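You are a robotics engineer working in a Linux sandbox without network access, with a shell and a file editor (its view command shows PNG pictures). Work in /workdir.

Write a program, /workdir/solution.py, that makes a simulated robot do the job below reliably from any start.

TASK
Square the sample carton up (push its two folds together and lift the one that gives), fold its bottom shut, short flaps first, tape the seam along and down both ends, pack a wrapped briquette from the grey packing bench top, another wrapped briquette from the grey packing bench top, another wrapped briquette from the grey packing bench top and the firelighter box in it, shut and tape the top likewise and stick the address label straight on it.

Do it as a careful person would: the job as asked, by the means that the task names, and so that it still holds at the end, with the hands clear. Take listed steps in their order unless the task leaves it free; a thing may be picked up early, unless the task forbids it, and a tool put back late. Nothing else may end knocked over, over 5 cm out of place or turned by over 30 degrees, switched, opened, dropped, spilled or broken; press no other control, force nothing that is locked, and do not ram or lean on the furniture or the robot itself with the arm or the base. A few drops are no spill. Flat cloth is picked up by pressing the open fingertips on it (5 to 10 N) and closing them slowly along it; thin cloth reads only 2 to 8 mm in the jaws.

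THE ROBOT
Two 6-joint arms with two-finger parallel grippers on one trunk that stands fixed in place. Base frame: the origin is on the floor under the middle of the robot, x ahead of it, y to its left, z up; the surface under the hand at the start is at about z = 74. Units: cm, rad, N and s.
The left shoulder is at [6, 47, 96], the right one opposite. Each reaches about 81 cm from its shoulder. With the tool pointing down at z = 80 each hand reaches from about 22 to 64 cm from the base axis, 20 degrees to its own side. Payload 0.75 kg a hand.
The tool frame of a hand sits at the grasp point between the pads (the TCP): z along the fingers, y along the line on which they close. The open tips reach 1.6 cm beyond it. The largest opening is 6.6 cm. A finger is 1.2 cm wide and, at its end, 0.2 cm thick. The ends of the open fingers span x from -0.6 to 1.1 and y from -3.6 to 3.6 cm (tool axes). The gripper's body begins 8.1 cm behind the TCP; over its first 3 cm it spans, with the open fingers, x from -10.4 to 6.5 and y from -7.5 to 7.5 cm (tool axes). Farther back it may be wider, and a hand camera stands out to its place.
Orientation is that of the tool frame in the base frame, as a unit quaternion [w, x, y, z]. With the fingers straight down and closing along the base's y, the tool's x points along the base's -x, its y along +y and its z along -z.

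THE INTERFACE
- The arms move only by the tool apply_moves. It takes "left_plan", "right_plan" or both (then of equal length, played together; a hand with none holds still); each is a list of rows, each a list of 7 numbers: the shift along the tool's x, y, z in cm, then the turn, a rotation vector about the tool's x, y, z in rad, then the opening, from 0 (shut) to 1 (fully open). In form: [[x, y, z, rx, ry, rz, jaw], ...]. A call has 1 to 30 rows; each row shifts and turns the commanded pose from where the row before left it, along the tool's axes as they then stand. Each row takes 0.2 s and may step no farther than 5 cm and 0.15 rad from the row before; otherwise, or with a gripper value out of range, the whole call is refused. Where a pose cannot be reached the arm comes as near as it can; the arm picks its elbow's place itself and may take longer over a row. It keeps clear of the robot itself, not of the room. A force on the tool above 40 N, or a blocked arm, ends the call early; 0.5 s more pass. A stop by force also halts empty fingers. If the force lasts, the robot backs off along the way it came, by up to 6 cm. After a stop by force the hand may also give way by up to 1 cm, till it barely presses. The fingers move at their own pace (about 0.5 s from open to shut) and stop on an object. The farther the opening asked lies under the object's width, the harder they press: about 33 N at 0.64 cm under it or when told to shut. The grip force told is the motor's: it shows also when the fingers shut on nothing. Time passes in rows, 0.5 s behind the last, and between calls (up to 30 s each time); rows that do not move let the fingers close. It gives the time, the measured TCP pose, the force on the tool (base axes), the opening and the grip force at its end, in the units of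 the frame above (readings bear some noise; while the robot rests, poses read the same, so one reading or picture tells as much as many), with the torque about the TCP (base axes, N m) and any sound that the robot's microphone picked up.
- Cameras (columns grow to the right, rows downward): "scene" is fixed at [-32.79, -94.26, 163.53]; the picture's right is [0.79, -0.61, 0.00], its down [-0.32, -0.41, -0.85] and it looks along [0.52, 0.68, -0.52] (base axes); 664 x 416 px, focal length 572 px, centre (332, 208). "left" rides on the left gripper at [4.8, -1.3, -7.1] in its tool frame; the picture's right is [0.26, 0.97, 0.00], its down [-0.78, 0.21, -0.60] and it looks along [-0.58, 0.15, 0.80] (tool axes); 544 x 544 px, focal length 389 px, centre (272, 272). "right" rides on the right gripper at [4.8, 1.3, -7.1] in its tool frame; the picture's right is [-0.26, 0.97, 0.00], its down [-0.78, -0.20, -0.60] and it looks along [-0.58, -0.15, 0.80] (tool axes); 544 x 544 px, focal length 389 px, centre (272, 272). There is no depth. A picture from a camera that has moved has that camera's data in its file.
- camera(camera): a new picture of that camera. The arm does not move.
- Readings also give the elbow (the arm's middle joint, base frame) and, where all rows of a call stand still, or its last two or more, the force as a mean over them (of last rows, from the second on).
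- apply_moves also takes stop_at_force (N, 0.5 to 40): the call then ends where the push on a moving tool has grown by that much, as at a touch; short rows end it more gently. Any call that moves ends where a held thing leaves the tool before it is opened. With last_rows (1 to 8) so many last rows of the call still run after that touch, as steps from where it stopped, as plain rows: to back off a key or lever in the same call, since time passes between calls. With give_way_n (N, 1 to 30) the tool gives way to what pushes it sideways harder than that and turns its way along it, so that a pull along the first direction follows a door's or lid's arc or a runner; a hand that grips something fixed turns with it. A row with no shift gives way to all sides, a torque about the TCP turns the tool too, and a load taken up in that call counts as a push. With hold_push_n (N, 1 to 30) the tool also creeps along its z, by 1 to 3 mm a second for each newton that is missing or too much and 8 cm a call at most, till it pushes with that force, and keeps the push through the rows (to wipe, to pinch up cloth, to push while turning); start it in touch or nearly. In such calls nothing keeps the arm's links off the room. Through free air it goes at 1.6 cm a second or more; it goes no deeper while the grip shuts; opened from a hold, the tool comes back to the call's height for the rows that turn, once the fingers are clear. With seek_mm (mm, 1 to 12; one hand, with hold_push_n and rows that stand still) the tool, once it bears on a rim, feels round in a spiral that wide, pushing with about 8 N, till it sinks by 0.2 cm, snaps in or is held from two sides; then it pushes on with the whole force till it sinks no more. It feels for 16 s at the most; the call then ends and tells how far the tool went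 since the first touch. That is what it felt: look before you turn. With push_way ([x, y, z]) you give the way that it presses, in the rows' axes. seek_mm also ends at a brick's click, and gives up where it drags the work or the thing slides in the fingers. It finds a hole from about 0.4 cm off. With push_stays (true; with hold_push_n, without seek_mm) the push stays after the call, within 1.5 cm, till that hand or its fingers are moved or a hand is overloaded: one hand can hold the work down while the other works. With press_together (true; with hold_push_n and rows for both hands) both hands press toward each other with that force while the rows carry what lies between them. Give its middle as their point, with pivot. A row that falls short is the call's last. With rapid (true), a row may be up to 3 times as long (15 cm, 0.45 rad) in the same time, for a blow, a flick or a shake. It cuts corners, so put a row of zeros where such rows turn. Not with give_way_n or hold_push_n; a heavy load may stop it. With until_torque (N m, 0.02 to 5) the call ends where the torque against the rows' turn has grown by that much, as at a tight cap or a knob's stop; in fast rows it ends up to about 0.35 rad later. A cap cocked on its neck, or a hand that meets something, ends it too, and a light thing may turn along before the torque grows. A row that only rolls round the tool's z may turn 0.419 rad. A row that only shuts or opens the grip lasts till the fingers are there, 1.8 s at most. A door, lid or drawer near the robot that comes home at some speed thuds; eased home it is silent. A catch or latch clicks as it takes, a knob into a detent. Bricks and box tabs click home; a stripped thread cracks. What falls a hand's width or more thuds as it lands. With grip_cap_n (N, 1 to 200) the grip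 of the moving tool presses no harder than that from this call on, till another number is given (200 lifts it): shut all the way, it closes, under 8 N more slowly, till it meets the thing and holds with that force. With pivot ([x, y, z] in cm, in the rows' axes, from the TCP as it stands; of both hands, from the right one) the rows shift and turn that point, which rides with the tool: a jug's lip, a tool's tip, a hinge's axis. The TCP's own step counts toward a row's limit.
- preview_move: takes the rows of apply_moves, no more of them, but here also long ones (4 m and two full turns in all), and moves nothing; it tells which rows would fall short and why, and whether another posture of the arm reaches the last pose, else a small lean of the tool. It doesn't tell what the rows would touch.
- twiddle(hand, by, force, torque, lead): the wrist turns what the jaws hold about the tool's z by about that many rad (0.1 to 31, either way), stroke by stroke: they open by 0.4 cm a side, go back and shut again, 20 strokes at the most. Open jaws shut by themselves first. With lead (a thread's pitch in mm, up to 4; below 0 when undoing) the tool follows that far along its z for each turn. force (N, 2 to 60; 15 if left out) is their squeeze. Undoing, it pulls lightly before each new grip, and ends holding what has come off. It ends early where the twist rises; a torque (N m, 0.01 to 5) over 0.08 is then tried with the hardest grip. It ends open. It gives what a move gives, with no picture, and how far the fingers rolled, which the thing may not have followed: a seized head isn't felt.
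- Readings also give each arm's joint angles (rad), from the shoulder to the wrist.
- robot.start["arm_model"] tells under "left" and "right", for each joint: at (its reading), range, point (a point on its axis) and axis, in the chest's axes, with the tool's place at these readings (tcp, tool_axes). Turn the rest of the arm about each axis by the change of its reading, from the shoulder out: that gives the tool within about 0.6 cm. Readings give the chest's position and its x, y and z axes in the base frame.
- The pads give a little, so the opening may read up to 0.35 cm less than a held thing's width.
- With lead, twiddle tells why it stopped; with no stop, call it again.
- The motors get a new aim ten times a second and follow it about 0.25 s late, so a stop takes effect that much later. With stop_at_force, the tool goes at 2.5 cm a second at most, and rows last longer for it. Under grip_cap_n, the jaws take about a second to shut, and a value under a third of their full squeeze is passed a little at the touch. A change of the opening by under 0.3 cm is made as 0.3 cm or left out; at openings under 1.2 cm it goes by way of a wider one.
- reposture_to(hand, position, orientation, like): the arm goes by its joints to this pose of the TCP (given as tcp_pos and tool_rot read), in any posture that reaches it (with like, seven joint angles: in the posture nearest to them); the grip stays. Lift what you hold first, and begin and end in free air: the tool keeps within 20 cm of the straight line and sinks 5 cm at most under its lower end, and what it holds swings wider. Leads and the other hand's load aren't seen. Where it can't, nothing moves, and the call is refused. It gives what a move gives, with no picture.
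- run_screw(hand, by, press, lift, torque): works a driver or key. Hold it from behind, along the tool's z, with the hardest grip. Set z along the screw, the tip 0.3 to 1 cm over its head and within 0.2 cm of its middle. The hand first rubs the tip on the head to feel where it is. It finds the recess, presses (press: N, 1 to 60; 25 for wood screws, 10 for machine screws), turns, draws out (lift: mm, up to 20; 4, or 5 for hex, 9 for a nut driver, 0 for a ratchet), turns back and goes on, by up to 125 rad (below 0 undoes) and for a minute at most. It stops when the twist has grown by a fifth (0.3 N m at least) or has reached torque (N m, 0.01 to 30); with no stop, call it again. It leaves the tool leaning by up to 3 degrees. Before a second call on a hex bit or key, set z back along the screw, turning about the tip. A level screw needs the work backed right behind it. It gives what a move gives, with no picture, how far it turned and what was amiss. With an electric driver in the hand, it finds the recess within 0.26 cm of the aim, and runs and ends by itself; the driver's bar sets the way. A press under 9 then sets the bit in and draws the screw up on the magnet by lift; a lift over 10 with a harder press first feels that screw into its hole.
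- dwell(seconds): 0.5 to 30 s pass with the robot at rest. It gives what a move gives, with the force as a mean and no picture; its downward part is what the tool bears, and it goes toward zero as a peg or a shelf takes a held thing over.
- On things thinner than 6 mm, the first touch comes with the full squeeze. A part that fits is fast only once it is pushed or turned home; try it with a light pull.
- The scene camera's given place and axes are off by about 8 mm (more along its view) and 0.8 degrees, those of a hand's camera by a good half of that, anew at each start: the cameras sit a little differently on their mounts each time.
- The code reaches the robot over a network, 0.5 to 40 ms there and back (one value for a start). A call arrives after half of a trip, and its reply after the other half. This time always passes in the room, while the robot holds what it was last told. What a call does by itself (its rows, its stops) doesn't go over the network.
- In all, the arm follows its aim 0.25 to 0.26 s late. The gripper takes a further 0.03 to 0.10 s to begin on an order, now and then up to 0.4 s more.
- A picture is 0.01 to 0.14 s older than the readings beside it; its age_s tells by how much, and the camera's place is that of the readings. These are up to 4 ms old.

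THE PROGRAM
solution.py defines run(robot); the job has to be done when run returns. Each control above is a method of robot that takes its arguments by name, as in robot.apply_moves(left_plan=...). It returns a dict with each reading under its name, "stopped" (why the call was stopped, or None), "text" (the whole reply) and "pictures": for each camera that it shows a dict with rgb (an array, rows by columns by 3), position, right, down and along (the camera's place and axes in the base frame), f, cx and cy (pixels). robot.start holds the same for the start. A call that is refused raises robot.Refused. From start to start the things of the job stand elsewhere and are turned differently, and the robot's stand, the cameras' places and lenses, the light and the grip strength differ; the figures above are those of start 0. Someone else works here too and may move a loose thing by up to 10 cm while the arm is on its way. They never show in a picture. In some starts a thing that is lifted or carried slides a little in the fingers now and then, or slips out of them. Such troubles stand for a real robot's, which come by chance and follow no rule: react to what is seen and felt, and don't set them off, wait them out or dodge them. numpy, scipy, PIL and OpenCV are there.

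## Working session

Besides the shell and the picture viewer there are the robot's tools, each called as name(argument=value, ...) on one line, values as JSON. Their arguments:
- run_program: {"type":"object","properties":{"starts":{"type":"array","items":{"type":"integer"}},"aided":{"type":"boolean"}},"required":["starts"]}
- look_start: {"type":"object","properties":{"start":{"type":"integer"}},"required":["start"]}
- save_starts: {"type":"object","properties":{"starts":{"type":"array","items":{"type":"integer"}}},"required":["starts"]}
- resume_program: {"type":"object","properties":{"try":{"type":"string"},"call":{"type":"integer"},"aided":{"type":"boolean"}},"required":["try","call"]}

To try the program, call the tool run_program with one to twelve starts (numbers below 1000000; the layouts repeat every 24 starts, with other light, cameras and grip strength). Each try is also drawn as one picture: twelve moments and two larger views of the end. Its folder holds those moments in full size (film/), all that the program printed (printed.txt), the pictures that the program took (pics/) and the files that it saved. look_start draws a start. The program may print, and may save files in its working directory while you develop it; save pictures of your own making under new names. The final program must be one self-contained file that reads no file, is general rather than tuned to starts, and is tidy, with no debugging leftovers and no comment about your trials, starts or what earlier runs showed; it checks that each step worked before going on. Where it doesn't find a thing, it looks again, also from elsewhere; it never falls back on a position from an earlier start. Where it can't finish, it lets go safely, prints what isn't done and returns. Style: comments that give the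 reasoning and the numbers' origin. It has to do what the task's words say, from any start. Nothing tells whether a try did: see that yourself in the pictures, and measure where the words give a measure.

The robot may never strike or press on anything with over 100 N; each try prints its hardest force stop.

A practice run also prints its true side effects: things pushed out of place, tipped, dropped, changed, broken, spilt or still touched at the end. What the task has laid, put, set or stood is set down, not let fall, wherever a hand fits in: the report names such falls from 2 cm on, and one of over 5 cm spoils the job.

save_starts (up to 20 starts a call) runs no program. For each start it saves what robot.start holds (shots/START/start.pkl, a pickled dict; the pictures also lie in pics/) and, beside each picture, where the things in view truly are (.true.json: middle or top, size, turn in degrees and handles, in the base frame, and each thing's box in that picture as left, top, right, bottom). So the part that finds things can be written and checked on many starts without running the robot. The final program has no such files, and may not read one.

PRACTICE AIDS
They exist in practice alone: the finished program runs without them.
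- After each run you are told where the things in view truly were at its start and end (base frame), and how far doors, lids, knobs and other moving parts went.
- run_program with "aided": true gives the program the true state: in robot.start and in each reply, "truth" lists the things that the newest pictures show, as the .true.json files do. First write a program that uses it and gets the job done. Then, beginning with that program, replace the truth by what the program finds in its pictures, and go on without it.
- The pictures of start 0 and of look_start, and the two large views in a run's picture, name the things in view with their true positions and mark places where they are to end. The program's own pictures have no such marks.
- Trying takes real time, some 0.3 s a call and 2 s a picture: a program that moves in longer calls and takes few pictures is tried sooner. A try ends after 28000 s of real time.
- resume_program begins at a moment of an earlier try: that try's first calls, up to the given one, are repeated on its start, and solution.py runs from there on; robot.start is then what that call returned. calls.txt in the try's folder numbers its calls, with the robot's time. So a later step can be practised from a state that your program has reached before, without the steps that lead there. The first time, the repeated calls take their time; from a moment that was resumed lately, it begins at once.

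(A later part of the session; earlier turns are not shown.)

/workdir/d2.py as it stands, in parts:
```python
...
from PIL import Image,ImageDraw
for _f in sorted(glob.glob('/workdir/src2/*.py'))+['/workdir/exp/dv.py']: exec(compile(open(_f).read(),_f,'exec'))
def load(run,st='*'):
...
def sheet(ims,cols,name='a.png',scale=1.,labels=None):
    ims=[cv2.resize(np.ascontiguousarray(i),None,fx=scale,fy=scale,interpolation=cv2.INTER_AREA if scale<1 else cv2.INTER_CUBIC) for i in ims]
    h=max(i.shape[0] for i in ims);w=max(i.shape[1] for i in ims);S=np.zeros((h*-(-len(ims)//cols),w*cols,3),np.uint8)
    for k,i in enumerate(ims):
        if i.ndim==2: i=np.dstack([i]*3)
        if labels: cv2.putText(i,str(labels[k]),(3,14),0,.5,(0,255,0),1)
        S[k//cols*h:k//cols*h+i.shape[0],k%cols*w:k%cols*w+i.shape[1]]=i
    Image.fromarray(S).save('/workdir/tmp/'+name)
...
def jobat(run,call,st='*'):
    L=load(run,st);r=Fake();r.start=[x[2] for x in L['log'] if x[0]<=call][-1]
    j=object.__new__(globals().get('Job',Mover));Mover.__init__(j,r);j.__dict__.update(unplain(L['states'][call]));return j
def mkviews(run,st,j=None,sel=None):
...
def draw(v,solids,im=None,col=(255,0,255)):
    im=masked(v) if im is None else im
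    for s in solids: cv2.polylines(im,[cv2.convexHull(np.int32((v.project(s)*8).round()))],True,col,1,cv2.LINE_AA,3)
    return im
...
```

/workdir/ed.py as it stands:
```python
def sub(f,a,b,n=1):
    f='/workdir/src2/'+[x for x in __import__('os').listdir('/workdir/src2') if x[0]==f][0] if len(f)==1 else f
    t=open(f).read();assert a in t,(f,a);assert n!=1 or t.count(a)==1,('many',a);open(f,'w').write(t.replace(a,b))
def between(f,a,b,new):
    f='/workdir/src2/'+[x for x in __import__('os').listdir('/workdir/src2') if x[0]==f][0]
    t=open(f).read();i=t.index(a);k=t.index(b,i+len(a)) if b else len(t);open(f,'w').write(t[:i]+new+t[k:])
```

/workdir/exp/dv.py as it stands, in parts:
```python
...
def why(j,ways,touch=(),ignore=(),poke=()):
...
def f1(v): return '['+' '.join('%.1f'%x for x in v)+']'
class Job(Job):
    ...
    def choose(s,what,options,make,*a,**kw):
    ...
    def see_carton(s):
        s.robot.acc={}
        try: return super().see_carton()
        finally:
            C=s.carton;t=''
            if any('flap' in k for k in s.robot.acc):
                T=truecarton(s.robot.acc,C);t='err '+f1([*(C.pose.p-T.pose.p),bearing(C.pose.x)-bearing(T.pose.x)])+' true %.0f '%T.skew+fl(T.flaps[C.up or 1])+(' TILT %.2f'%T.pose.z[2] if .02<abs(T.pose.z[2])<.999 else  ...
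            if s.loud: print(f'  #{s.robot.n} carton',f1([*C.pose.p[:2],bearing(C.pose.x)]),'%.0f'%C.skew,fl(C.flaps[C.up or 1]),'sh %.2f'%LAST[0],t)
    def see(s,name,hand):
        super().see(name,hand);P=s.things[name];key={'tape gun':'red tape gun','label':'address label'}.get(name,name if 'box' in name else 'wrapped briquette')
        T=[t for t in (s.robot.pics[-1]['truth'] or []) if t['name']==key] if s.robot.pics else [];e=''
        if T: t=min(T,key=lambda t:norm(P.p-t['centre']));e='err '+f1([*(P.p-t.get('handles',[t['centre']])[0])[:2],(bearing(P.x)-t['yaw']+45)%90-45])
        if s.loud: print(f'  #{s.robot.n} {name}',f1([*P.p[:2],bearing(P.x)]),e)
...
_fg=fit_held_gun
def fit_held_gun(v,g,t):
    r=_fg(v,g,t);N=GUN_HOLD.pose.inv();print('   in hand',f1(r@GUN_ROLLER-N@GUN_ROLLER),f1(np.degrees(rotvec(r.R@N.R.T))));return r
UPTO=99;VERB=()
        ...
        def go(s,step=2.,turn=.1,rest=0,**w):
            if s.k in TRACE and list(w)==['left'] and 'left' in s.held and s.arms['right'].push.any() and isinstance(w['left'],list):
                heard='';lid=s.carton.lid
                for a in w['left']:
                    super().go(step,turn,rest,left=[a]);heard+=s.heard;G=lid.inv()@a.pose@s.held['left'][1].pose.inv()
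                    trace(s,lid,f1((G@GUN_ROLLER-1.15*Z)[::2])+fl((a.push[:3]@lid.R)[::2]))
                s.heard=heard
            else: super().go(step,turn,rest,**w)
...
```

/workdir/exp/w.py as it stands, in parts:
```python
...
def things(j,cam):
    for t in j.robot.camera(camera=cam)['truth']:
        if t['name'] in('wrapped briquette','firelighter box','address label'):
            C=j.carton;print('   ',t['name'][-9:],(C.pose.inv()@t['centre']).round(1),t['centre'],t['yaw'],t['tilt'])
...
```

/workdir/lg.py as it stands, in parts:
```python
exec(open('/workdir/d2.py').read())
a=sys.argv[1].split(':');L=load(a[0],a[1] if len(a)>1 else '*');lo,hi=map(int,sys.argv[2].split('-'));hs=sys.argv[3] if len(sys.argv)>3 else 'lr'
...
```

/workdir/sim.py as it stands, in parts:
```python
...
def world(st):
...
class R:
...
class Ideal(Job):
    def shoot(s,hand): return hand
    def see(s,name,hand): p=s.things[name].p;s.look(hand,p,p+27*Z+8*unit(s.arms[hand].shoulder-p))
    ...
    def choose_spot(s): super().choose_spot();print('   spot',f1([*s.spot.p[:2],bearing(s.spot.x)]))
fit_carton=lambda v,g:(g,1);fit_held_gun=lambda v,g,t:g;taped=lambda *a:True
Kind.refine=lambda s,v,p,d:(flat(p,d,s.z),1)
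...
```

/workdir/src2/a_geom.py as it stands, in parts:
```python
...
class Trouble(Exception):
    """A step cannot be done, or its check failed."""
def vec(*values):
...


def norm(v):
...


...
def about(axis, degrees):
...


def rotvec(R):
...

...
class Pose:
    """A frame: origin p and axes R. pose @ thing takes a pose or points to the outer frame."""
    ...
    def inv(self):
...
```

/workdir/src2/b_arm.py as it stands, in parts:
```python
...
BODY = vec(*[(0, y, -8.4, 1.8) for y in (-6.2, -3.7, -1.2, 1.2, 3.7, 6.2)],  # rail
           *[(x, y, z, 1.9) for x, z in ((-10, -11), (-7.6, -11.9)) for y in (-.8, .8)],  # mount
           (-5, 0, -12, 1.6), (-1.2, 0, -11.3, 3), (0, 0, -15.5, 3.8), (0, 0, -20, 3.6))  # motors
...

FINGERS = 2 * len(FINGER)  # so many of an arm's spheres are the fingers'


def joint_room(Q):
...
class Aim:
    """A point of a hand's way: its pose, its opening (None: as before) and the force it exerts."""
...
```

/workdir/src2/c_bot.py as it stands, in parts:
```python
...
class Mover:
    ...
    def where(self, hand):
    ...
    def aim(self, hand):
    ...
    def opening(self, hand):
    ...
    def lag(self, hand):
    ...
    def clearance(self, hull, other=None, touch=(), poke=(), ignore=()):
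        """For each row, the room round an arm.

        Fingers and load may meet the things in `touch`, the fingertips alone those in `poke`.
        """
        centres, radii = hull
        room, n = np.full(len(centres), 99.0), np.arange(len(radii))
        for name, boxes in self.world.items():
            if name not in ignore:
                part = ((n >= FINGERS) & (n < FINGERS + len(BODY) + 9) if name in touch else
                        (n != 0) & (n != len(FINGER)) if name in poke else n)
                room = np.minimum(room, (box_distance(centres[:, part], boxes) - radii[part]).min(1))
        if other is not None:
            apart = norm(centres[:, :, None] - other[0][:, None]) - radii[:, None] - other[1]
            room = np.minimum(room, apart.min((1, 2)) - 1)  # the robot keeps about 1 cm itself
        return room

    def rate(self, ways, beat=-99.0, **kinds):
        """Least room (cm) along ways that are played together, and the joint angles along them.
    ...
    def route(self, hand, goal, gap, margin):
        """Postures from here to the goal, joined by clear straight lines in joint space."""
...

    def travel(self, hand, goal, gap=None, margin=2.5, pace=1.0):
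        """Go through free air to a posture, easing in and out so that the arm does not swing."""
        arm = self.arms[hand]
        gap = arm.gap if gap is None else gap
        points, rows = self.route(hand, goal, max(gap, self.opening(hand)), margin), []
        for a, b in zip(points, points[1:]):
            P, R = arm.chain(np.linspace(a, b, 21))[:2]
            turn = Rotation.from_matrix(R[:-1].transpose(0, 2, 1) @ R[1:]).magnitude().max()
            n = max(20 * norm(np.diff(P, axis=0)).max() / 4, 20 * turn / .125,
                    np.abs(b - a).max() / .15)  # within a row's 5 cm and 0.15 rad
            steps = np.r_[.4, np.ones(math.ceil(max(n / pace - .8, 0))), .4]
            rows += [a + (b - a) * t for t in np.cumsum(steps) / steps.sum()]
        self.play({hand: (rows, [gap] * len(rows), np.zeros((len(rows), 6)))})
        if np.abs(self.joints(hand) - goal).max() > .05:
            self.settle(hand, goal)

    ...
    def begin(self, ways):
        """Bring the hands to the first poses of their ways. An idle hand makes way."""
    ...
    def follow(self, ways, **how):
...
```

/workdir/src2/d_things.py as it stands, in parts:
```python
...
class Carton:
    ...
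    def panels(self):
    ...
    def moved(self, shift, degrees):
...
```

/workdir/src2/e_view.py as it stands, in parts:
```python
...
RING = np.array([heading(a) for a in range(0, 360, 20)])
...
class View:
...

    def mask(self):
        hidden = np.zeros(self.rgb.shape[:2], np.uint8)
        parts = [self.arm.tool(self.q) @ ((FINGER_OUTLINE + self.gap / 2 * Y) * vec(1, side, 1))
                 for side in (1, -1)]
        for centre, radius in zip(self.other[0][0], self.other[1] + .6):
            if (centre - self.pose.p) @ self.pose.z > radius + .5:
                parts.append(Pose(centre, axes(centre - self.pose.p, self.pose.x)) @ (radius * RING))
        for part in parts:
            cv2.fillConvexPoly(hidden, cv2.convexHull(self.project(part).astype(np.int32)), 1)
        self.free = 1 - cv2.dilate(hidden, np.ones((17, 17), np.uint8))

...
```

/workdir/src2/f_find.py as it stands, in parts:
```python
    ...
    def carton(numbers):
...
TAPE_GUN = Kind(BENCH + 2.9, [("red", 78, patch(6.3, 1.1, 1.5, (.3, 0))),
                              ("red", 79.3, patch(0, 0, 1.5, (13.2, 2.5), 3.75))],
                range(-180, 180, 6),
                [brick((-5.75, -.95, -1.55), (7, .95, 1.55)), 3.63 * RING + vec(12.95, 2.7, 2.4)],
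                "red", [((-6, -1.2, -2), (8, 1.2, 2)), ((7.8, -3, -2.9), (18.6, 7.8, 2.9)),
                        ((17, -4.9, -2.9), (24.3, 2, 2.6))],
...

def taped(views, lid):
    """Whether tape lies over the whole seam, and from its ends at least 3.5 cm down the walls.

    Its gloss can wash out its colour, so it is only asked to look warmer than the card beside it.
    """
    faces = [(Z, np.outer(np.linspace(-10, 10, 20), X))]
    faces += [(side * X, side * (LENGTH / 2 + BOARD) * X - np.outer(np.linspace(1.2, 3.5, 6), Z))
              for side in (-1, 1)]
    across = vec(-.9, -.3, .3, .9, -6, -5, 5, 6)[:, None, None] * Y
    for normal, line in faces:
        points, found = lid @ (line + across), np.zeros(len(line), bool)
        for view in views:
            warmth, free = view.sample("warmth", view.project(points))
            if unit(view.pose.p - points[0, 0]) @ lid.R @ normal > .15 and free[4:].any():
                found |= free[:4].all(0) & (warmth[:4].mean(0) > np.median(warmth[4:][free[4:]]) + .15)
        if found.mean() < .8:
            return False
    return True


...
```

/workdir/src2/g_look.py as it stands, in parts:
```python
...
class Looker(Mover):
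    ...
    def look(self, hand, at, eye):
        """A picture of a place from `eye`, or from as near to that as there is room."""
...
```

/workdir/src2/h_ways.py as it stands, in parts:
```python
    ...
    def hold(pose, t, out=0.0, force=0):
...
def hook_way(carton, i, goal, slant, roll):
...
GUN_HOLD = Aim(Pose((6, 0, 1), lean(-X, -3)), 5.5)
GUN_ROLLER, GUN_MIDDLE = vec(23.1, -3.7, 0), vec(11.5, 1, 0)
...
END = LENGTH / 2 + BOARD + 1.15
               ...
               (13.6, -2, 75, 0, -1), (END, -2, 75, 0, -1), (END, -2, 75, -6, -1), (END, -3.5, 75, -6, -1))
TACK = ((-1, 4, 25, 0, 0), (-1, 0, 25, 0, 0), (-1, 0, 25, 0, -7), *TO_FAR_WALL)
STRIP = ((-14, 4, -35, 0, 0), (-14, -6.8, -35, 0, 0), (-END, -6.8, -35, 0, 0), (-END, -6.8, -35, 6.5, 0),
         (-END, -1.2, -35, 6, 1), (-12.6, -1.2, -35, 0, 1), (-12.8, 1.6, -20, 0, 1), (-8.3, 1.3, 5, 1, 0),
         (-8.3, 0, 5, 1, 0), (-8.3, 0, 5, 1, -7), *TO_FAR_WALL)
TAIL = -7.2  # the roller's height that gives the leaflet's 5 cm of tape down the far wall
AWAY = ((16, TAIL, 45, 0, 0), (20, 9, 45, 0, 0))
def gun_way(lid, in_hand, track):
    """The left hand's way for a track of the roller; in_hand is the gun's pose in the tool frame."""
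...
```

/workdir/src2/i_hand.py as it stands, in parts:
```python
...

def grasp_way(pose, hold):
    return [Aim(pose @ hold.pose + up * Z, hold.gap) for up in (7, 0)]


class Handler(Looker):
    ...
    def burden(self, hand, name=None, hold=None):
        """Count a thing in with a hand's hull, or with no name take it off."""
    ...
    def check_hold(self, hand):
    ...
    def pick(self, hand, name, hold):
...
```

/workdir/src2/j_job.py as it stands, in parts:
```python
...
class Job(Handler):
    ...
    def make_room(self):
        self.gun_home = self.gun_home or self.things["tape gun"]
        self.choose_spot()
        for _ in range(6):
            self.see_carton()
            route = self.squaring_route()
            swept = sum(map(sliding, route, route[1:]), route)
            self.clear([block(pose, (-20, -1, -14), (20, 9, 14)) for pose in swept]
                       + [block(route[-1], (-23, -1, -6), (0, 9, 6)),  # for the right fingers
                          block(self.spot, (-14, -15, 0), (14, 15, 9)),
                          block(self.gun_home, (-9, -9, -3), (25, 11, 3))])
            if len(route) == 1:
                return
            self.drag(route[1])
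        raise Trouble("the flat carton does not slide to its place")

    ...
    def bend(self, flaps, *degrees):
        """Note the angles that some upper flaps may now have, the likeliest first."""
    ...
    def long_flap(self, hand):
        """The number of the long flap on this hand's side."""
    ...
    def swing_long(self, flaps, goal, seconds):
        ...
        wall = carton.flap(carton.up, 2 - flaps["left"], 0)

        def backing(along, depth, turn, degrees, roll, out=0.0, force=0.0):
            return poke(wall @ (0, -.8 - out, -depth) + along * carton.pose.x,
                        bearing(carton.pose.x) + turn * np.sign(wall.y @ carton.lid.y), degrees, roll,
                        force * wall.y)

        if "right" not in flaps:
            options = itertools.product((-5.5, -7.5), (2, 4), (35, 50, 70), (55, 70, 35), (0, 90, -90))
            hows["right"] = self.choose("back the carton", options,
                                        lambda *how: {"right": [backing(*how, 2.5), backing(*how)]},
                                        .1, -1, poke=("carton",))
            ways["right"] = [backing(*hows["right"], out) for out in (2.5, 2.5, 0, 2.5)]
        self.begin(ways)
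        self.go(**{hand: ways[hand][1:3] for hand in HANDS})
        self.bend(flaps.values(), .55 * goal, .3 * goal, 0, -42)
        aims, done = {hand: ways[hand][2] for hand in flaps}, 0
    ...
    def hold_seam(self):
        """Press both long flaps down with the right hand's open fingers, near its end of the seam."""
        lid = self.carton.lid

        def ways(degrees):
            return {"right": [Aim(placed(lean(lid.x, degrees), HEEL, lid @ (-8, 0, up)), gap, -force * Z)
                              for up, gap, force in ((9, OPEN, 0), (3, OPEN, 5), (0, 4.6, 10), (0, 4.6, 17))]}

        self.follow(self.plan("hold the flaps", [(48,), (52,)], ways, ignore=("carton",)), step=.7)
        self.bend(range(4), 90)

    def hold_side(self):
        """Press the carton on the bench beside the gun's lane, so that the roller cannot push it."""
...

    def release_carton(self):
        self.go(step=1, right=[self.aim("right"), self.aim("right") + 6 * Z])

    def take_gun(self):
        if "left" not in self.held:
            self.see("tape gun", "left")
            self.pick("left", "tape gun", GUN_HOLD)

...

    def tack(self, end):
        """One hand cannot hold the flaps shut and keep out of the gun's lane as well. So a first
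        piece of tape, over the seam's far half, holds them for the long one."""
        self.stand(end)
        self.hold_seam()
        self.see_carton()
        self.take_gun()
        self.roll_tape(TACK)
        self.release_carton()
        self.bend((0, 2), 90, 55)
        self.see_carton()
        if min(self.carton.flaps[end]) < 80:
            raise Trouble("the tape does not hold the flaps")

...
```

View /workdir/tmp/a.png

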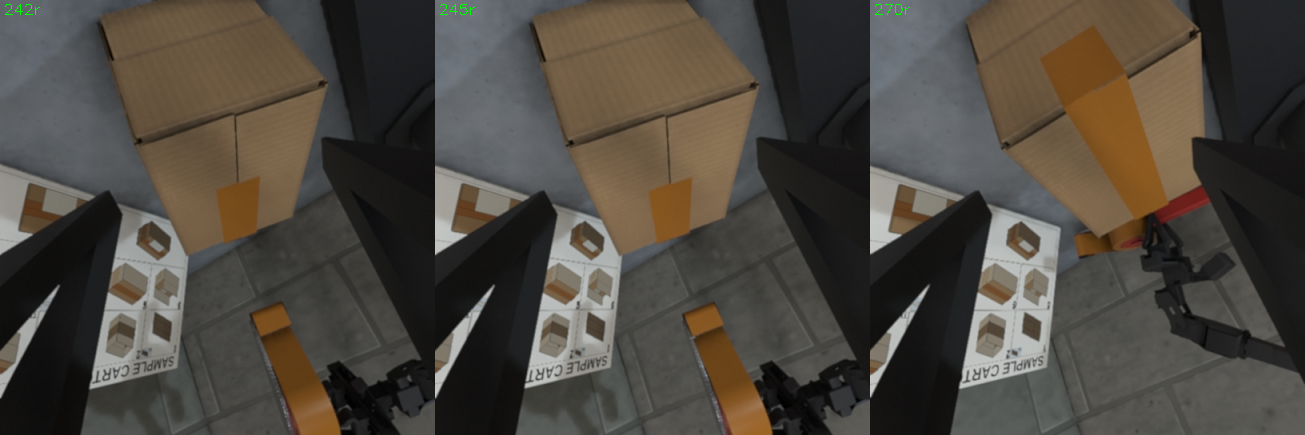

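```bash
cd /workdir && cat > tmp/e.py <<'E'
from ed import *
between('f','def fit_held_gun','def taped','''def fit_held_gun(view, tool, in_hand):
    """The gun's pose in the tool frame, from the outline of its tape roll, roller and handle.

    Between the pads it can slide and turn in their plane, and twist a little.
    """
    def pose(numbers):
        return Pose((numbers[0], 0, numbers[1]), about(Z, numbers[3]) @ about(Y, numbers[2])) @ in_hand

    tape = np.vstack([radius * RING + vec(u, v, w) for w in (-2.4, 2.4)
                      for radius, u, v in ((5.5, 12.95, 2.7), (1.15, 23.1, -3.7))])
    numbers, share, _ = fit([view], lambda n: [tool @ pose(n) @ s for s in (tape, TAPE_GUN.solids[0])],
                            "warm", np.zeros(4), vec(.7, .5, 6, 1), (40, 24, 16, 10, 6, 4))
    if share < .35:
        raise Trouble("the tape gun does not sit in the hand as it should")
    return pose(numbers)


''')
between('j','    def take_gun','    def tack','''    def reachable_gun(self, pose):
        """The gun's pose, turned by the few degrees that keep the wrist's roll off its ends."""
        turn, = self.choose("grasp the tape gun", [(0,), (4,), (-4,), (8,), (-8,)],
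                            lambda turn: {"left": grasp_way(pose, twisted(GUN_HOLD, turn))},
                            .8, ignore=("tape gun",), touch=("bench",))
        return twisted(GUN_HOLD, turn)

    def take_gun(self):
        """Hold the gun over the seam. Gives its pose in the hand, as the other hand's camera sees it."""
        if "left" not in self.held:
            self.see("tape gun", "left")
            self.pick("left", "tape gun", self.reachable_gun(self.things["tape gun"]))
            self.held["left"] = "tape gun", self.reachable_gun(self.gun_home), self.gun_home
        lid, in_hand = self.carton.lid, GUN_HOLD.pose.inv()
        self.follow({"left": gun_way(lid, in_hand, READY)})
        view = self.look("right", lid @ (9, 0, 18), lid @ (-26, -3, 17))
        self.check_hold("left")
        in_hand = fit_held_gun(view, self.where("left"), in_hand)
        self.burden("left", "tape gun", Aim(in_hand.inv()))
        return in_hand

    def roll_tape(self, in_hand, track):
        way = functools.partial(gun_way, self.carton.lid, in_hand)
        self.begin({"left": way(track + AWAY)})
        self.check_hold("left")
        self.go(step=.7, left=way(track))
        self.check_hold("left")
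        # Pressing on the wall twists the gun between the pads: the roller drops by 11 times what
        # they part. Too low, the tape roll would meet the carton's edge before the blade cuts.
        up = TAIL + self.lag("left")[2] + 11 * (self.opening("left") - TAPE_GUN.width)
        self.go(step=.7, left=way([(END, min(up, -4), *track[-1][2:])]))
        # Tilting the gun back brings its blade onto the tape, at about 42 degrees.
        for tilt in range(53, 30, -3):
            self.go(step=.7, left=way([(END, min(up, -4), tilt, -3, 0)]))
            if "snap" in self.heard:
                break
        self.go(step=.7, rest=3, left=way(AWAY))
        self.go(step=1, right=[self.aim("right"), self.aim("right") + 6 * Z])

''')
between('j','    def release_carton','    def reachable_gun','')
sub('j','''        self.hold_seam()
        self.see_carton()
        self.take_gun()
        self.roll_tape(TACK)
        self.release_carton()
''','''        in_hand = self.take_gun()
        self.hold_seam()
        self.roll_tape(in_hand, TACK)
''')
sub('j','''        self.take_gun()
        self.hold_side()
        self.roll_tape(STRIP)
        self.release_carton()
''','''        in_hand = self.take_gun()
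        self.hold_side()
        self.roll_tape(in_hand, STRIP)
''')
sub('j','''        self.bend(range(4), 90)
''','''        self.bend((0, 2), 90, 55)
        if norm(self.lag("right")) > 2:
            raise Trouble("the flaps do not go down")
''')
sub('j','''        self.bend((0, 2), 90, 55)
        self.see_carton()''','''        self.see_carton()''')
sub('j','''if min(self.carton.flaps[end]) < 80:''','''if min(self.carton.flaps[end][::2]) < 80:''')
sub('j','''        """The gun's pose, turned by the few degrees that keep the wrist's roll off its ends."""''','''        """The hold on the gun, off by the few degrees that keep the wrist's roll from its ends."""''')
sub('j','reachable_gun','gun_hold',0)
sub('i','''def grasp_way''','''def twisted(hold, degrees):
    return Aim(hold.pose @ Pose(R=about(Z, degrees)), hold.gap)


def grasp_way''')
sub('h','TACK = (','READY = ((9, 9.5, 15, 0, 0), (9, 9, 15, 0, 0))\nTACK = (')
sub('h','(-14, 4, -35, 0, 0), (-14, -6.8, -35, 0, 0)','(-14.7, 4, -35, 0, 0), (-14.2, -6.8, -35, 0, 0)')
sub('c','''    def travel(self, hand, goal, gap=None, margin=2.5, pace=1.0):''','''    def travel(self, hand, goal, gap=None):''')
sub('c','''        points, rows = self.route(hand''','''        margin = 4.5 if len(arm.load) else 2.5  # a load may have turned in the fingers
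        points, rows = self.route(hand''')
sub('c','n / pace - .8','n - .8')
sub('exp/dv.py','''def fit_held_gun(v,g,t):
    r=_fg(v,g,t)''','''def fit_held_gun(v,t,g):
    r=_fg(v,t,g)''')
sub('sim.py','lambda v,g,t:g','lambda v,t,g:g')
E
./py tmp/e.py; cat > tmp/g.py <<'E'
exec(open('/workdir/d2.py').read())
ims=[];lab=[]
_f=fit
def fit(*a):
    r=_f(*a);print('share %.2f'%r[1],end=' ');return r
for run in sys.argv[1:]:
  run=run.split(':')+['*']
  for v in mkviews(run[0],run[1],None,lambda p:p['cam']=='right' and abs(p['read']['left_finger_gap']-2.3)<.5):
    t=[t for t in v.truth or [] if 'gun' in t['name']];N=GUN_HOLD.pose.inv();W=jobat(run[0],v.n,run[1]).where('left')
    try: r=_fg(v,W,N)
    except Trouble: r=N
    o=f'{v.n} fit '+f1(r@GUN_ROLLER-N@GUN_ROLLER)+f1(np.degrees(rotvec(r.R@N.R.T)))
    S=[np.vstack([radius * RING + vec(u, v, w) for w in (-2.4, 2.4) for radius, u, v in ((5.5, 12.95, 2.7), (1.15, 23.1, -3.7))]),TAPE_GUN.solids[0]]
    im=draw(v,[W@r@s for s in S])
    if t:
        t=t[0];a,b=W.inv()@t['handles'][0],W.inv()@t['centre'];R=Rotation.align_vectors([b-a],[N.R@vec(9.34,1.7,0)])[0].as_matrix();G=Pose(a,R@N.R)
        o+=' true '+f1(G@GUN_ROLLER-N@GUN_ROLLER)+f1(np.degrees(rotvec(R)))
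    print(o);ims.append(np.uint8(255*(im/255)**.8));lab.append(v.n)
sheet(ims[:6],3,scale=.8,labels=lab)
E
./py tmp/g.py 66 64; U=16 ./py sim.py 27 24 25 | grep -v shift
```

```text
share 0.00 242 fit [0.0 0.0 0.0][0.0 0.0 0.0] true [-0.5 1.6 -0.3][-0.3 -0.5 3.9]
share 0.00 245 fit [0.0 0.0 0.0][0.0 0.0 0.0] true [-0.7 1.6 -0.5][-0.2 0.1 4.2]
share 0.00 270 fit [0.0 0.0 0.0][0.0 0.0 0.0] true [0.4 -0.5 -2.0][1.2 6.6 -0.3]
share 0.68 290 fit [1.4 0.1 1.9][0.0 -6.6 0.5] true [-0.3 1.9 1.6][-1.6 -7.1 5.2]
share 0.64 293 fit [1.2 0.1 1.9][0.0 -6.8 0.5] true [-0.3 2.0 1.6][-1.6 -7.1 5.2]
#### start 27
   spot [36.0 19.0 69.0]
   drag [40 23 102] [37 20 88]
END 504 125.5
#### start 24
   spot [35.0 25.0 66.0]
   drag [41 38 119] [29 35 119]
   drag [29 35 119] [34 28 88]
  NO ROOM back the carton [-7.5, 2, 35, 55, 90]  r/3: joint2 r0 -1.5; robot r2 s12 -2.7; carton r2 s1 0.1;
FAIL fold the top's long flaps there is no room to back the carton
GAVE UP
#### start 25
   spot [36.0 22.0 69.0]
   drag [34 23 52] [35 20 52]
   drag [35 20 52] [36 20 67]
END 511 135.8
```

```bash
cd /workdir && cat > tmp/e.py <<'E'
from ed import *
sub('j','''        self.check_hold("left")
        in_hand = fit_held''','''        self.check_hold("left")
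        view.mask(load=False)
        in_hand = fit_held''')
sub('e','def mask(self):','def mask(self, load=True):')
sub('e','zip(self.other[0][0], self.other[1] + .6)','zip(self.other[0][0, :None if load else ARM], self.other[1] + .6)')
sub('b','''are the fingers'
''','''are the fingers'
ARM = FINGERS + len(BODY) + 9  # and so many its own, before those of its load
''')
sub('c','n < FINGERS + len(BODY) + 9','n < ARM')
sub('f','vec(.7, .5, 6, 1)','vec(.7, .5, 6, 3)')
sub('j','itertools.product((-5.5, -7.5), (2, 4), (35, 50, 70), (55, 70, 35), (0, 90, -90))','''itertools.product((-5.5, -7.5, -9.3), (2, 4), (35, 50, 25, 70), (55, 70, 45, 35),
                                        (0, 90, -90, 180))''')
sub('sim.py','def shoot(s,hand): return hand','def shoot(s,hand): return type("V",(),dict(mask=lambda *a,**k:0))()')
E
./py tmp/e.py; ./py tmp/g.py 66; U=16 ./py sim.py 24 | grep -v shift; ./m 66 202
```

```text
share 0.00 242 fit [0.0 0.0 0.0][0.0 0.0 0.0] true [-0.5 1.6 -0.3][-0.3 -0.5 3.9]
share 0.00 245 fit [0.0 0.0 0.0][0.0 0.0 0.0] true [-0.7 1.6 -0.5][-0.2 0.1 4.2]
share 0.00 270 fit [0.0 0.0 0.0][0.0 0.0 0.0] true [0.4 -0.5 -2.0][1.2 6.6 -0.3]
#### start 24
   spot [35.0 25.0 66.0]
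   drag [41 38 119] [29 35 119]
   drag [29 35 119] [34 28 88]
END 517 134.7
```

resume_program(try="066_start27", call=202, aided=true)

```text
start 27: the program ran to its end; ended at 782 s after 169 calls; force stops 0; side effects: order carton back top is still touched; order carton does not stay where it was left; picture: runs/067_start27/film.png
truly, at the start (base frame, cm): wrapped briquette middle [29.9, -13.8, 75.9], turned -15.0 degrees; sample carton inside top [34.6, 29.6, 81.8], turned -78.0 degrees; wrapped briquette middle [27.6, -25.0, 75.9], turned -136.0 degrees; wrapped briquette middle [26.5, -3.2, 75.9], turned -23.0 degrees; firelighter box middle [40.0, -24.5, 75.5], turned -141.0 degrees; address label middle [47.0, -10.4, 81.5], turned -53.0 degrees; sample carton front bottom flap middle [30.3, 28.6, 74.2], turned to 0.0 degrees (shut 90.0, open 0.0); sample carton back bottom flap middle [33.5, 14.0, 75.1], turned to 0.0 degrees (shut 90.0, open 0.0); sample carton left bottom flap middle [29.9, 32.1, 74.8], turned to 0.0 degrees (shut 90.0, open 0.0); sample carton back wall middle [42.2, 15.9, 75.1], turned to 178.0 degrees (shut 90.0, open 0.0); sample carton left wall middle [38.2, 34.0, 74.8], turned to 2.0 degrees (shut 90.0, open 0.0); sample carton right bottom flap middle [34.6, 10.6, 74.4], turned to -0.0 degrees (shut 90.0, open 0.0); sample carton front top flap middle [47.6, 32.5, 74.2], turned to 0.0 degrees (shut 90.0, open 0.0); sample carton left top flap middle [46.5, 35.8, 74.8], turned to 0.0 degrees (shut 90.0, open 0.0); sample carton back top flap middle [50.8, 17.8, 75.1], turned to 0.0 degrees (shut 90.0, open 0.0); label feeder middle [49.1, -8.8, 77.7], turned -53.0 degrees
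truly, at the end (base frame, cm): sample carton middle [42.4, 18.3, 79.7], turned -110.0 degrees; sample carton inside top [35.3, 20.8, 75.0], turned -110.0 degrees; wrapped briquette middle [27.6, -25.0, 75.9], turned -136.0 degrees; wrapped briquette middle [26.5, -3.2, 75.9], turned -23.0 degrees; firelighter box middle [40.0, -24.5, 75.5], turned -141.0 degrees; address label middle [47.0, -10.4, 81.5], turned -53.0 degrees; sample carton back top flap middle [27.5, 23.4, 88.1], turned to -2.5 degrees (shut 90.0, open 0.0); sample carton right top flap middle [31.2, 10.2, 87.9], turned to -0.8 degrees (shut 90.0, open 0.0); sample carton front top flap middle [42.2, 18.4, 88.5], turned to 0.8 degrees (shut 90.0, open 0.0); sample carton back wall middle [27.9, 23.2, 79.2], turned to 91.0 degrees (shut 90.0, open 0.0); sample carton right wall middle [31.4, 10.2, 79.4], turned to 89.0 degrees (shut 90.0, open 0.0); sample carton right bottom flap middle [32.7, 13.8, 75.1], turned to 94.6 degrees (shut 90.0, open 0.0); sample carton left top flap middle [38.7, 31.3, 87.9], turned to 0.0 degrees (shut 90.0, open 0.0); sample carton back bottom flap middle [31.6, 21.9, 74.3], turned to 90.3 degrees (shut 90.0, open 0.0); sample carton front bottom flap middle [39.0, 19.5, 74.5], turned to 90.4 degrees (shut 90.0, open 0.0); sample carton left wall middle [38.9, 31.3, 79.4], turned to 89.0 degrees (shut 90.0, open 0.0)
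truly, parts that move: sample carton front bottom flap turns from 90 (shut) to 0 (open) degrees: 0 at the start, -1.4 to 90.7 on the way, 90.4 at the end; sample carton back bottom flap turns from 90 (shut) to 0 (open) degrees: 0 at the start, -1.4 to 90.7 on the way, 90.3 at the end; sample carton left bottom flap turns from 90 (shut) to 0 (open) degrees: 0 at the start, 0 to 97.3 on the way, 94.5 at the end; sample carton back wall turns from 90 (shut) to 0 (open) degrees: 178 at the start, 91 to 178 on the way, 91 at the end; sample carton left wall turns from 90 (shut) to 0 (open) degrees: 2 at the start, 2 to 89 on the way, 89 at the end; sample carton right bottom flap turns from 90 (shut) to 0 (open) degrees: -0 at the start, -0 to 98.2 on the way, 94.6 at the end; sample carton front top flap turns from 90 (shut) to 0 (open) degrees: 0 at the start, -2.2 to 3.4 on the way, 0.8 at the end; sample carton left top flap turns from 90 (shut) to 0 (open) degrees: 0 at the start, 0 to 0 on the way, 0 at the end
e left [ 0.01  0.01  0.    0.02  0.11  0.   -0.11]
   in hand [0.5 -0.1 0.2] [-0.0 -1.2 -0.5]
#230 l [ 42.3  33.9 110.9] d [ 0.1  0.3 -0.5] r2.3 F [-4.  0. -5.] g 2.18  {'heard': 'rip, rip, rip'}
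#232 l [48.2 45.5 97.7] d [-0.1 -0.1 -0.2] r0.4 F [ 4.  5. -2.] g 2.18  {'heard': 'rip'}
#233 l [48.2 45.5 94.4] d [-0.2 -0.  -0.1] r0.5 F [ 2.  6. -1.] g 2.18  {'heard': 'rip'}
#238 l [ 44.9  39.  101.9] d [ 0.1  0.2 -0. ] r0.6 F [ 4.  4. -4.] g 2.2  {'heard': 'snap'}
  #244 carton [35.9 19.8 63.0] 89 [90 84 90 83] sh 0.88 err [-0.3 -0.4 0.0 -0.2] true 89 [91 97 91 98]
== 6 tape the bottom @244 t=552.0
  #247 carton [35.9 19.8 63.0] 89 [90 85 90 83] sh 0.88 err [-0.2 -0.3 0.0 -0.3] true 89 [91 97 91 98]
   in hand [1.2 -0.2 -0.6] [0.0 1.3 -0.6]
#257 l [ 23.4  -3.  102.8] d [ 0.1  0.  -0.8] r1.2 F [-2. -5. -7.] g 2.23  {'heard': 'rip'}
#258 l [ 29.3   8.5 112.3] d [ 0.1 -0.  -0.3] r1.7 F [ 1. -5. -5.] g 2.18  {'heard': 'rip'}
#259 l [ 37.1  23.9 111.5] d [-0.1  0.2 -0.1] r0.9 F [ 1. -3.  3.] g 2.18  {'heard': 'rip, rip, rip, rip'}
#260 l [ 45.9  41.  108.5] d [ 0.   0.2 -0.4] r1.5 F [-2. -1. -4.] g 2.18  {'heard': 'rip, rip'}
#261 l [48.4 46.  97.8] d [-0.2 -0.3 -0.2] r0.7 F [ 4.  5. -2.] g 2.18  {'heard': 'rip'}
#267 l [ 45.   39.4 102.4] d [-0.   0.1 -0.3] r0.3 F [ 4.  4. -6.] g 2.18  {'heard': 'snap'}
  #281 carton [34.8 19.4 68.5] 89 [90 83 90 81] sh 0.79 err [-0.2 -0.3 0.0 -0.6] true 89 [91 97 91 98]
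== 7 turn the carton over and open its top @281 t=654.7
  #287 carton [34.8 19.4 68.5] 89 [90 81 90 83] sh 0.80 err [-0.2 -0.4 0.0 -0.6] true 89 [91 97 91 98]
#288 reposture left [ 0.    0.01  0.    0.01 -0.   -0.    0.  ]
#289 reposture right [ 0.    0.02  0.    0.01 -0.    0.    0.  ]
  #300 carton [35.5 20.4 67.6] 89 [2 -1 1 -2] sh 0.75 err [-0.2 -0.5 0.0 -0.6] true 89 [1 0 2 -0]
   fold a long flap [62, 180] -0.9  l/17: r/17: wrist 0.9; carton r12 s26 -0.5; apart [2, 12, 26] -0.9
Trying to turn the carton over and open its top: a long flap is stuck.
#330 reposture left [0.   0.01 0.   0.01 0.   0.   0.  ]
#331 reposture right [0.   0.02 0.   0.01 0.   0.   0.  ]
  #339 carton [35.3 20.3 68.6] 89 [1 -1 -1 -4] sh 0.79 err [-0.2 -0.4 0.0 -0.4] true 89 [1 0 -1 -0]
   fold a long flap [62, 180] -0.5  l/17: r/17: wrist 1.0; carton r12 s26 -0.5; apart [0, 12, 26] -0.4
Trying to turn the carton over and open its top: a long flap is stuck.
#369 reposture left [0.   0.01 0.   0.01 0.   0.   0.  ]
#370 reposture right [ 0.    0.02  0.    0.01 -0.    0.    0.  ]
GAVE UP
```

```bash
cd /workdir && ./py lg.py 67 303-312; sed -i 's/    try: r=_fg/    v.mask(False)\n    try: r=_fg/' tmp/g.py; ./py tmp/g.py 67; cp tmp/a.png tmp/b.png; ./py lg.py 67 266-275 l b; ./py unf.py 67 281
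```

```text
#303 app | l [-5.6 6.0 5.6] d[0.1 -0.1 0.0] P[0 0 0] F[-3 -4 0] g0.0 | r [-5.4 -6.0 5.6] d[0.3 1.1 1.3] P[0 0 0] F[1 1 0] g0.0  
#304 app | l [-5.6 6.0 5.6] d[0.1 0.0 -0.0] P[-0 0 -0] F[-2 -3 -1] g0.0 | r [-5.4 -6.0 5.6] d[0.1 -0.3 1.3] P[-0 -1 -3] F[-2 -0 2] g0.0  
#305 app | l [-5.6 6.0 5.6] d[0.0 -0.0 -0.0] P[-0 0 -0] F[-2 -4 -1] g0.0 | r [-5.4 -6.0 5.6] d[0.1 -0.2 1.2] P[0 -1 -5] F[-2 1 6] g0.0  
#306 app | l [-5.6 6.0 5.6] d[-0.1 0.1 -0.0] P[-1 0 0] F[-2 -2 -1] g0.0 | r [-5.4 -6.0 5.6] d[0.1 -0.2 1.1] P[1 -1 -7] F[-3 1 8] g0.0  
#307 app | l [-5.6 6.0 5.6] d[-0.1 0.1 -0.0] P[-0 -0 0] F[-2 -4 0] g0.0 | r [-5.4 -6.0 5.6] d[0.1 -0.3 1.1] P[1 -1 -10] F[0 1 10] g0.0  
#308 app | l [-5.6 6.0 5.6] d[-0.1 0.1 -0.1] P[-0 -0 0] F[-3 -3 -0] g0.0 | r [-5.4 -6.0 5.6] d[0.1 -0.2 1.2] P[2 -0 -12] F[-1 -0 11] g0.0  
#309 app | l [-5.6 6.0 5.6] d[-0.1 0.1 0.0] P[-0 -0 0] F[-2 -2 -2] g0.0 | r [-5.4 -6.0 5.6] d[0.1 -0.3 1.2] P[2 -0 -14] F[0 1 14] g0.0  
#310 app | l [-5.6 6.0 5.6] d[-0.1 0.1 0.0] P[0 -1 0] F[-2 -3 0] g0.0 | r [-5.4 -6.0 5.6] d[0.1 -0.3 1.2] P[2 0 -15] F[3 1 15] g0.0  
#311 app | l [-5.6 6.0 5.6] d[-0.0 0.1 0.0] P[0 -1 0] F[-2 -2 -0] g0.0 | r [-5.4 -6.0 5.6] d[0.1 -0.3 1.2] P[2 0 -15] F[-0 -0 13] g0.0  
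#312 app | l [-5.6 6.0 5.6] d[-0.0 0.1 0.0] P[0 -1 0] F[-2 -1 -0] g0.0 | r [-5.4 -6.0 5.6] d[0.1 -0.2 1.1] P[2 1 -15] F[1 -1 16] g0.0  
share 0.65 226 fit [0.5 -0.1 0.2][-0.0 -1.1 -0.3] true [-0.2 0.4 0.3][-0.3 -1.7 0.3]
share 0.63 244 fit [0.5 0.3 -0.2][0.0 -2.3 1.1] true [-0.6 1.1 -0.1][-0.3 -0.8 2.4]
share 0.63 247 fit [0.5 0.4 -0.1][0.0 -2.4 1.2] true [-0.5 0.9 -0.1][-0.3 -0.8 2.0]
share 0.61 252 fit [1.2 -0.2 -0.6][0.0 1.3 -0.6] true [0.5 0.4 -0.5][0.2 0.9 0.0]
#266 app | l [46.3 39.4 101.7] d[-0.1 0.0 -0.4] P[-1 -3 4] F[4 4 -7] g2.2  
#267 app | l [46.0 38.7 102.2] d[-0.0 0.1 -0.3] P[-1 -3 4] F[4 4 -6] g2.2 snap 
#268 app | l [49.8 46.2 116.7] d[0.0 0.0 -0.3] P[0 0 4] F[-0 0 -7] g2.2  
#269 app | l [49.9 46.4 117.3] d[0.1 0.1 -0.5] P[0 0 4] F[1 -0 -7] g2.2  
#270 app | l [49.9 46.4 117.3] d[0.1 0.2 -0.2] P[0 0 4] F[0 -0 -6] g2.2  
#271 app | l [52.1 48.9 112.6] d[-0.2 0.2 -0.8] P[0 0 0] F[0 0 -2] g2.2  
#272 app | l [36.1 50.3 83.9] d[0.1 0.2 -0.3] P[0 0 0] F[1 0 -0] g2.2  
#273 app | l [36.1 50.3 76.9] d[-0.1 0.1 -0.1] P[0 0 0] F[-1 -1 6] g2.2  
#274 app | l [36.1 50.3 76.9] d[-0.1 0.1 -0.2] P[0 0 0] F[-0 0 1] g3.6  
#275 app | l [36.1 50.3 83.9] d[-0.1 -0.1 -0.2] P[0 0 0] F[0 -0 -2] g3.6  
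```

View /workdir/tmp/b.png

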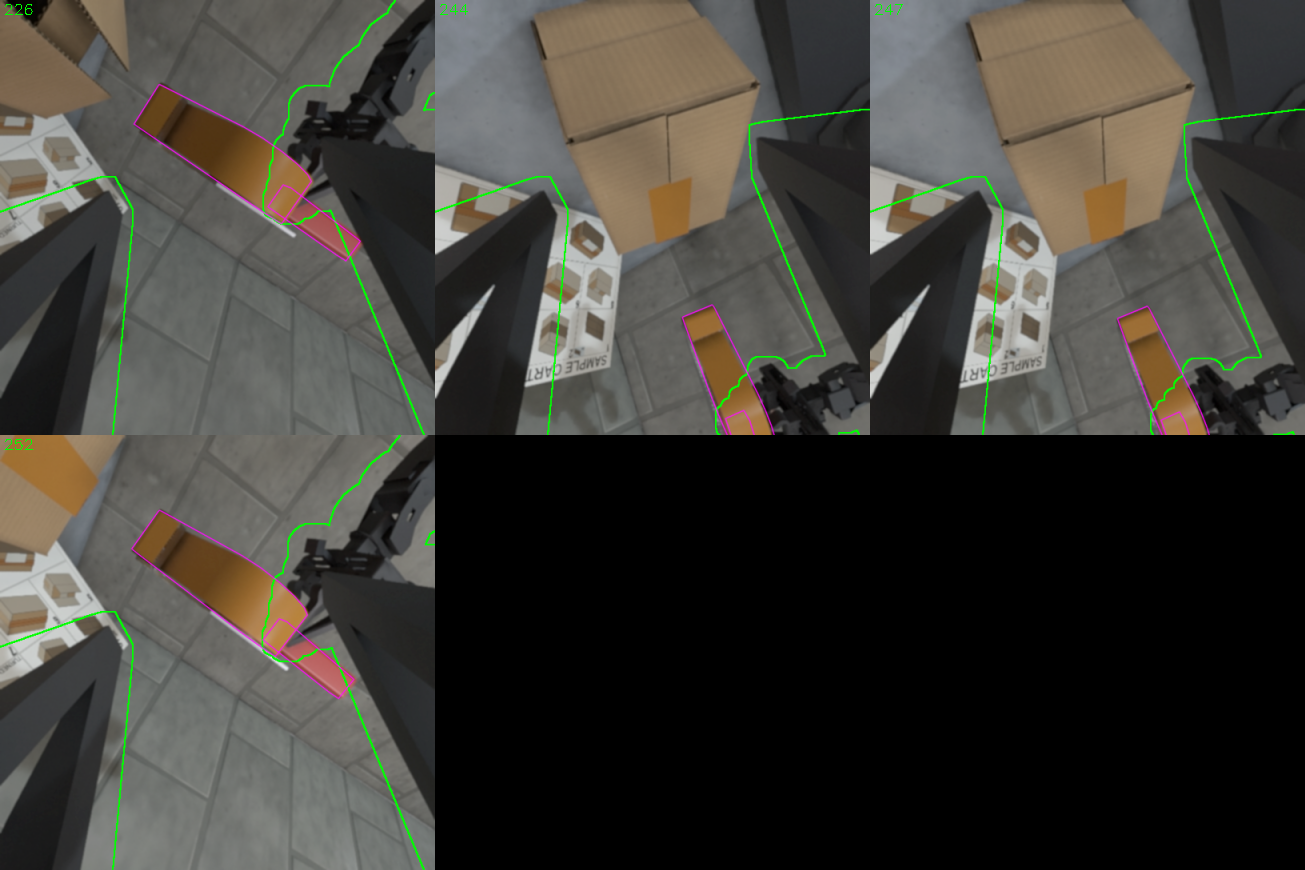

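View /workdir/tmp/a.png

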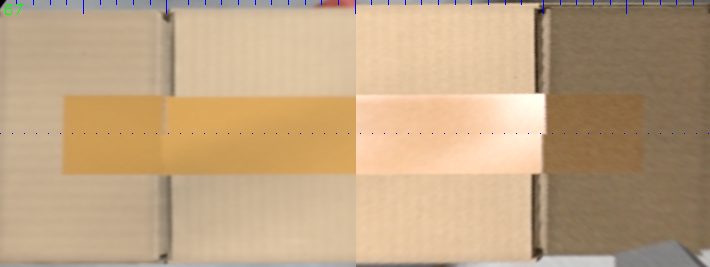

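```bash
cd /workdir && ./py - <<'E'
exec(open('/workdir/d2.py').read())
j=jobat(67,300)
for dy in (0,5):
  C=j.carton.moved(vec(0,dy,0),0);j.world['carton']=C.panels()
  for s in (20,35,42,50,62):
    for r in (0,180,90,-90):
        w={'right':hook_way(C,j.long_flap('right'),-85,s,r)}
        if j.rate(w,touch=('carton',))[0]>-2: print(dy,s,r,why(j,w,touch=('carton',)),'|',why(j,w,poke=('carton',))[-22:])
for r in (0,180,90,-90):
    w={'left':hook_way(C,j.long_flap('left'),-85,0,r)};print(r,why(j,w,touch=('carton',)),w['left'][1].pose.x@C.lid.R)
E
./py tmp/lay.py | cut -c1-200
```

```text
0 42 0  r/17: | 17: carton r5 s7 -1.0;
0 42 180  r/17: | 17: carton r5 s7 -0.9;
0 42 90  r/17: carton r12 s16 -0.0; | 17: carton r5 s7 -0.7;
0 50 0  r/17: | 17: carton r5 s2 -1.1;
0 50 180  r/17: carton r12 s26 0.4; | 17: carton r6 s8 -1.0;
0 50 90  r/17: carton r12 s16 -0.7; | 17: carton r5 s7 -0.8;
0 62 0  r/17: carton r12 s19 0.8; | 17: carton r2 s4 -1.2;
0 62 180  r/16: wrist -0.5; carton r11 s26 -0.5; | 5; carton r6 s10 -1.1;
0 62 90  r/17: wrist 1.0; carton r12 s17 -1.2; | 0; carton r2 s10 -1.2;
0 62 -90  r/16: joint5 r11 -0.3; wrist 0.9; carton r11 s12 -1.6; | ; carton r11 s12 -1.6;
5 62 0  r/17: carton r12 s19 0.8; | 17: carton r2 s4 -1.2;
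5 62 180  r/16: carton r11 s26 -0.5; | 6: carton r6 s10 -1.1;
5 62 90  r/17: carton r12 s17 -1.2; | 7: carton r2 s10 -1.2;
5 62 -90  r/16: carton r11 s12 -1.6; | : carton r11 s12 -1.6;
0  l/17: [ 0.    1.   -0.02]
180  l/17: [ 0.   -1.    0.02]
90  l/17: [1. 0. 0.]
-90  l/17: [-1.  0. -0.]
 0 C ( 41, 38, -61) G       -        F       -        Lf       -        Bx ( 49, -9, 163) ( 33, 14, -12) ( 38,  5,  -2) ( 33, -2,  -4)
[]
 1 C ( 34, 22,-129) G       -        F ( 49, -6, -77) Lf       -        Bx ( 47,-29,-163) ( 33, -4,   9) ( 28,-13,  15) ( 26,-24, -24)
 2 C ( 37, 16,-125) G       -        F ( 47,-13, -82) Lf       -        Bx ( 49,-28,-171) ( 27, -6,  -9) ( 29,-14,   6) ( 34,-30, -69)
 3 C ( 41, 23, -78) G       -        F ( 49, -9, -53) Lf       -        Bx ( 40,-24,-141) ( 26, -3, -23) ( 30,-14, -15) ( 28,-25,-136)
 4 C ( 36, 19,-119) G       -        F ( 47,-11, -96) Lf       -        Bx ( 53,-23,  -9) ( 31,-14,-124) ( 31,-29,  -1) ( 29,-36,  19)
 5 C ( 33, 22, -77) G       -        F ( 48, -8,-107) Lf ( 68, 14, -87) Bx ( 43,-22,   2) ( 27, -2,  12) ( 31,-18,  -5) ( 41,-34,-116)
 6 C ( 32, 14, -53) G       -        F ( 49,-19,-103) Lf ( 71,  3, -91) Bx ( 38,-38, 110) ( 27, -8, -23) ( 26,-18,  23) ( 35,-29, 175)
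 7 C ( 54, 33, -73) G       -        F ( 58,  8, -76) Lf       -        Bx ( 40,-16,  70) ( 34, 16, -38) ( 34,  7,   5) ( 42, -4,  -4)
 8 C ( 43, 19, -90) G       -        F ( 45,-10,-108) Lf       -        Bx ( 38,-23,   3) ( 27, -4, -11) ( 30,-14,  30) ( 33,-32,  -8)
 9 C ( 29, 25, -71) G       -        F ( 48,  5, -70) Lf       -        Bx ( 54,-10, 106) ( 34,  1,-118) ( 28,-13,   0) ( 28,-23,  48)
10 C ( 34, 14, -90) G       -        F ( 47,-14, -90) Lf       -        Bx ( 49,-30, -29) ( 27,-12,   0) ( 27,-19,   2) ( 37,-29,  75)
11 C ( 34, 24, -90) G ( 36, 57,  10) F ( 47, -4, -90) Lf ( 69, 24, -90) Bx ( 52,-16,  -2) ( 27, -2,   0) ( 27, -9,   2) ( 45,-26,   3)
12 C ( 37, 20,-127) G       -        F ( 45, -7, -74) Lf       -        Bx ( 50,-21, -63) ( 26, -3,  18) ( 29,-13,  -8) ( 29,-25, -16)
13 C ( 34, 19, -90) G       -        F ( 47,-10, -90) Lf       -        Bx ( 40,-24, -35) ( 27, -6,   0) ( 27,-14,   2) ( 27,-21,   4)
14 C ( 34, 19, -90) G       -        F       -        Lf       -        Bx ( 48,-29, -64) ( 27, -6,   0) ( 27,-14,   2) ( 27,-21,   4)
15 C ( 34, 29, -90) G       -        F ( 47,  0, -90) Lf       -        Bx ( 47,-19, 122) ( 36, -1,  89) ( 27, -4,   2) ( 33,-12, 172)
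16 C ( 38, 25, -93) G       -        F       -        Lf       -        Bx ( 51,-24,  -6) ( 27,  1,   0) ( 31, -8,  29) ( 28,-19,   4)
17 C ( 38, 21, -81) G       -        F ( 48, -6, -94) Lf       -        Bx ( 44,-32, -60) ( 32, -4,   6) ( 29,-17, -23) ( 43,-19, 153)
18 C ( 34, 14, -90) G       -        F ( 47,-14, -90) Lf       -        Bx ( 46,-27, 174) ( 27,-12,   0) ( 27,-19,   2) ( 27,-26,   4)
19 C ( 35, 15,-109) G       -        F ( 48, -9, -72) Lf       -        Bx ( 53,-23,  28) ( 28, -7,   3) ( 26,-18, -12) ( 38,-26, 114)
20 C ( 31, 22,-116) G       -        F       -        Lf ( 63, 20, -90) Bx ( 50,-28,  41) ( 27, -5,-161) ( 34,-14, -13) ( 26,-22,  -3)
21 C ( 38, 37, -95) G       -        F       -        Lf       -        Bx ( 49, -3, -15) ( 34, 15,  20) ( 40,  6, -11) ( 40,-14, -13)
22 C ( 34, 29, -90) G       -        F ( 47,  0, -90) Lf       -        Bx ( 39,-18, -83) ( 27,  4,   0) ( 27, -4,   2) ( 27,-11,   4)
23 C ( 34, 24, -90) G       -        F ( 47, -4, -90) Lf ( 69, 24, -90) Bx ( 44,-24, 160) ( 27, -2,   0) ( 32, -9,-177) ( 27,-16,   4)
```

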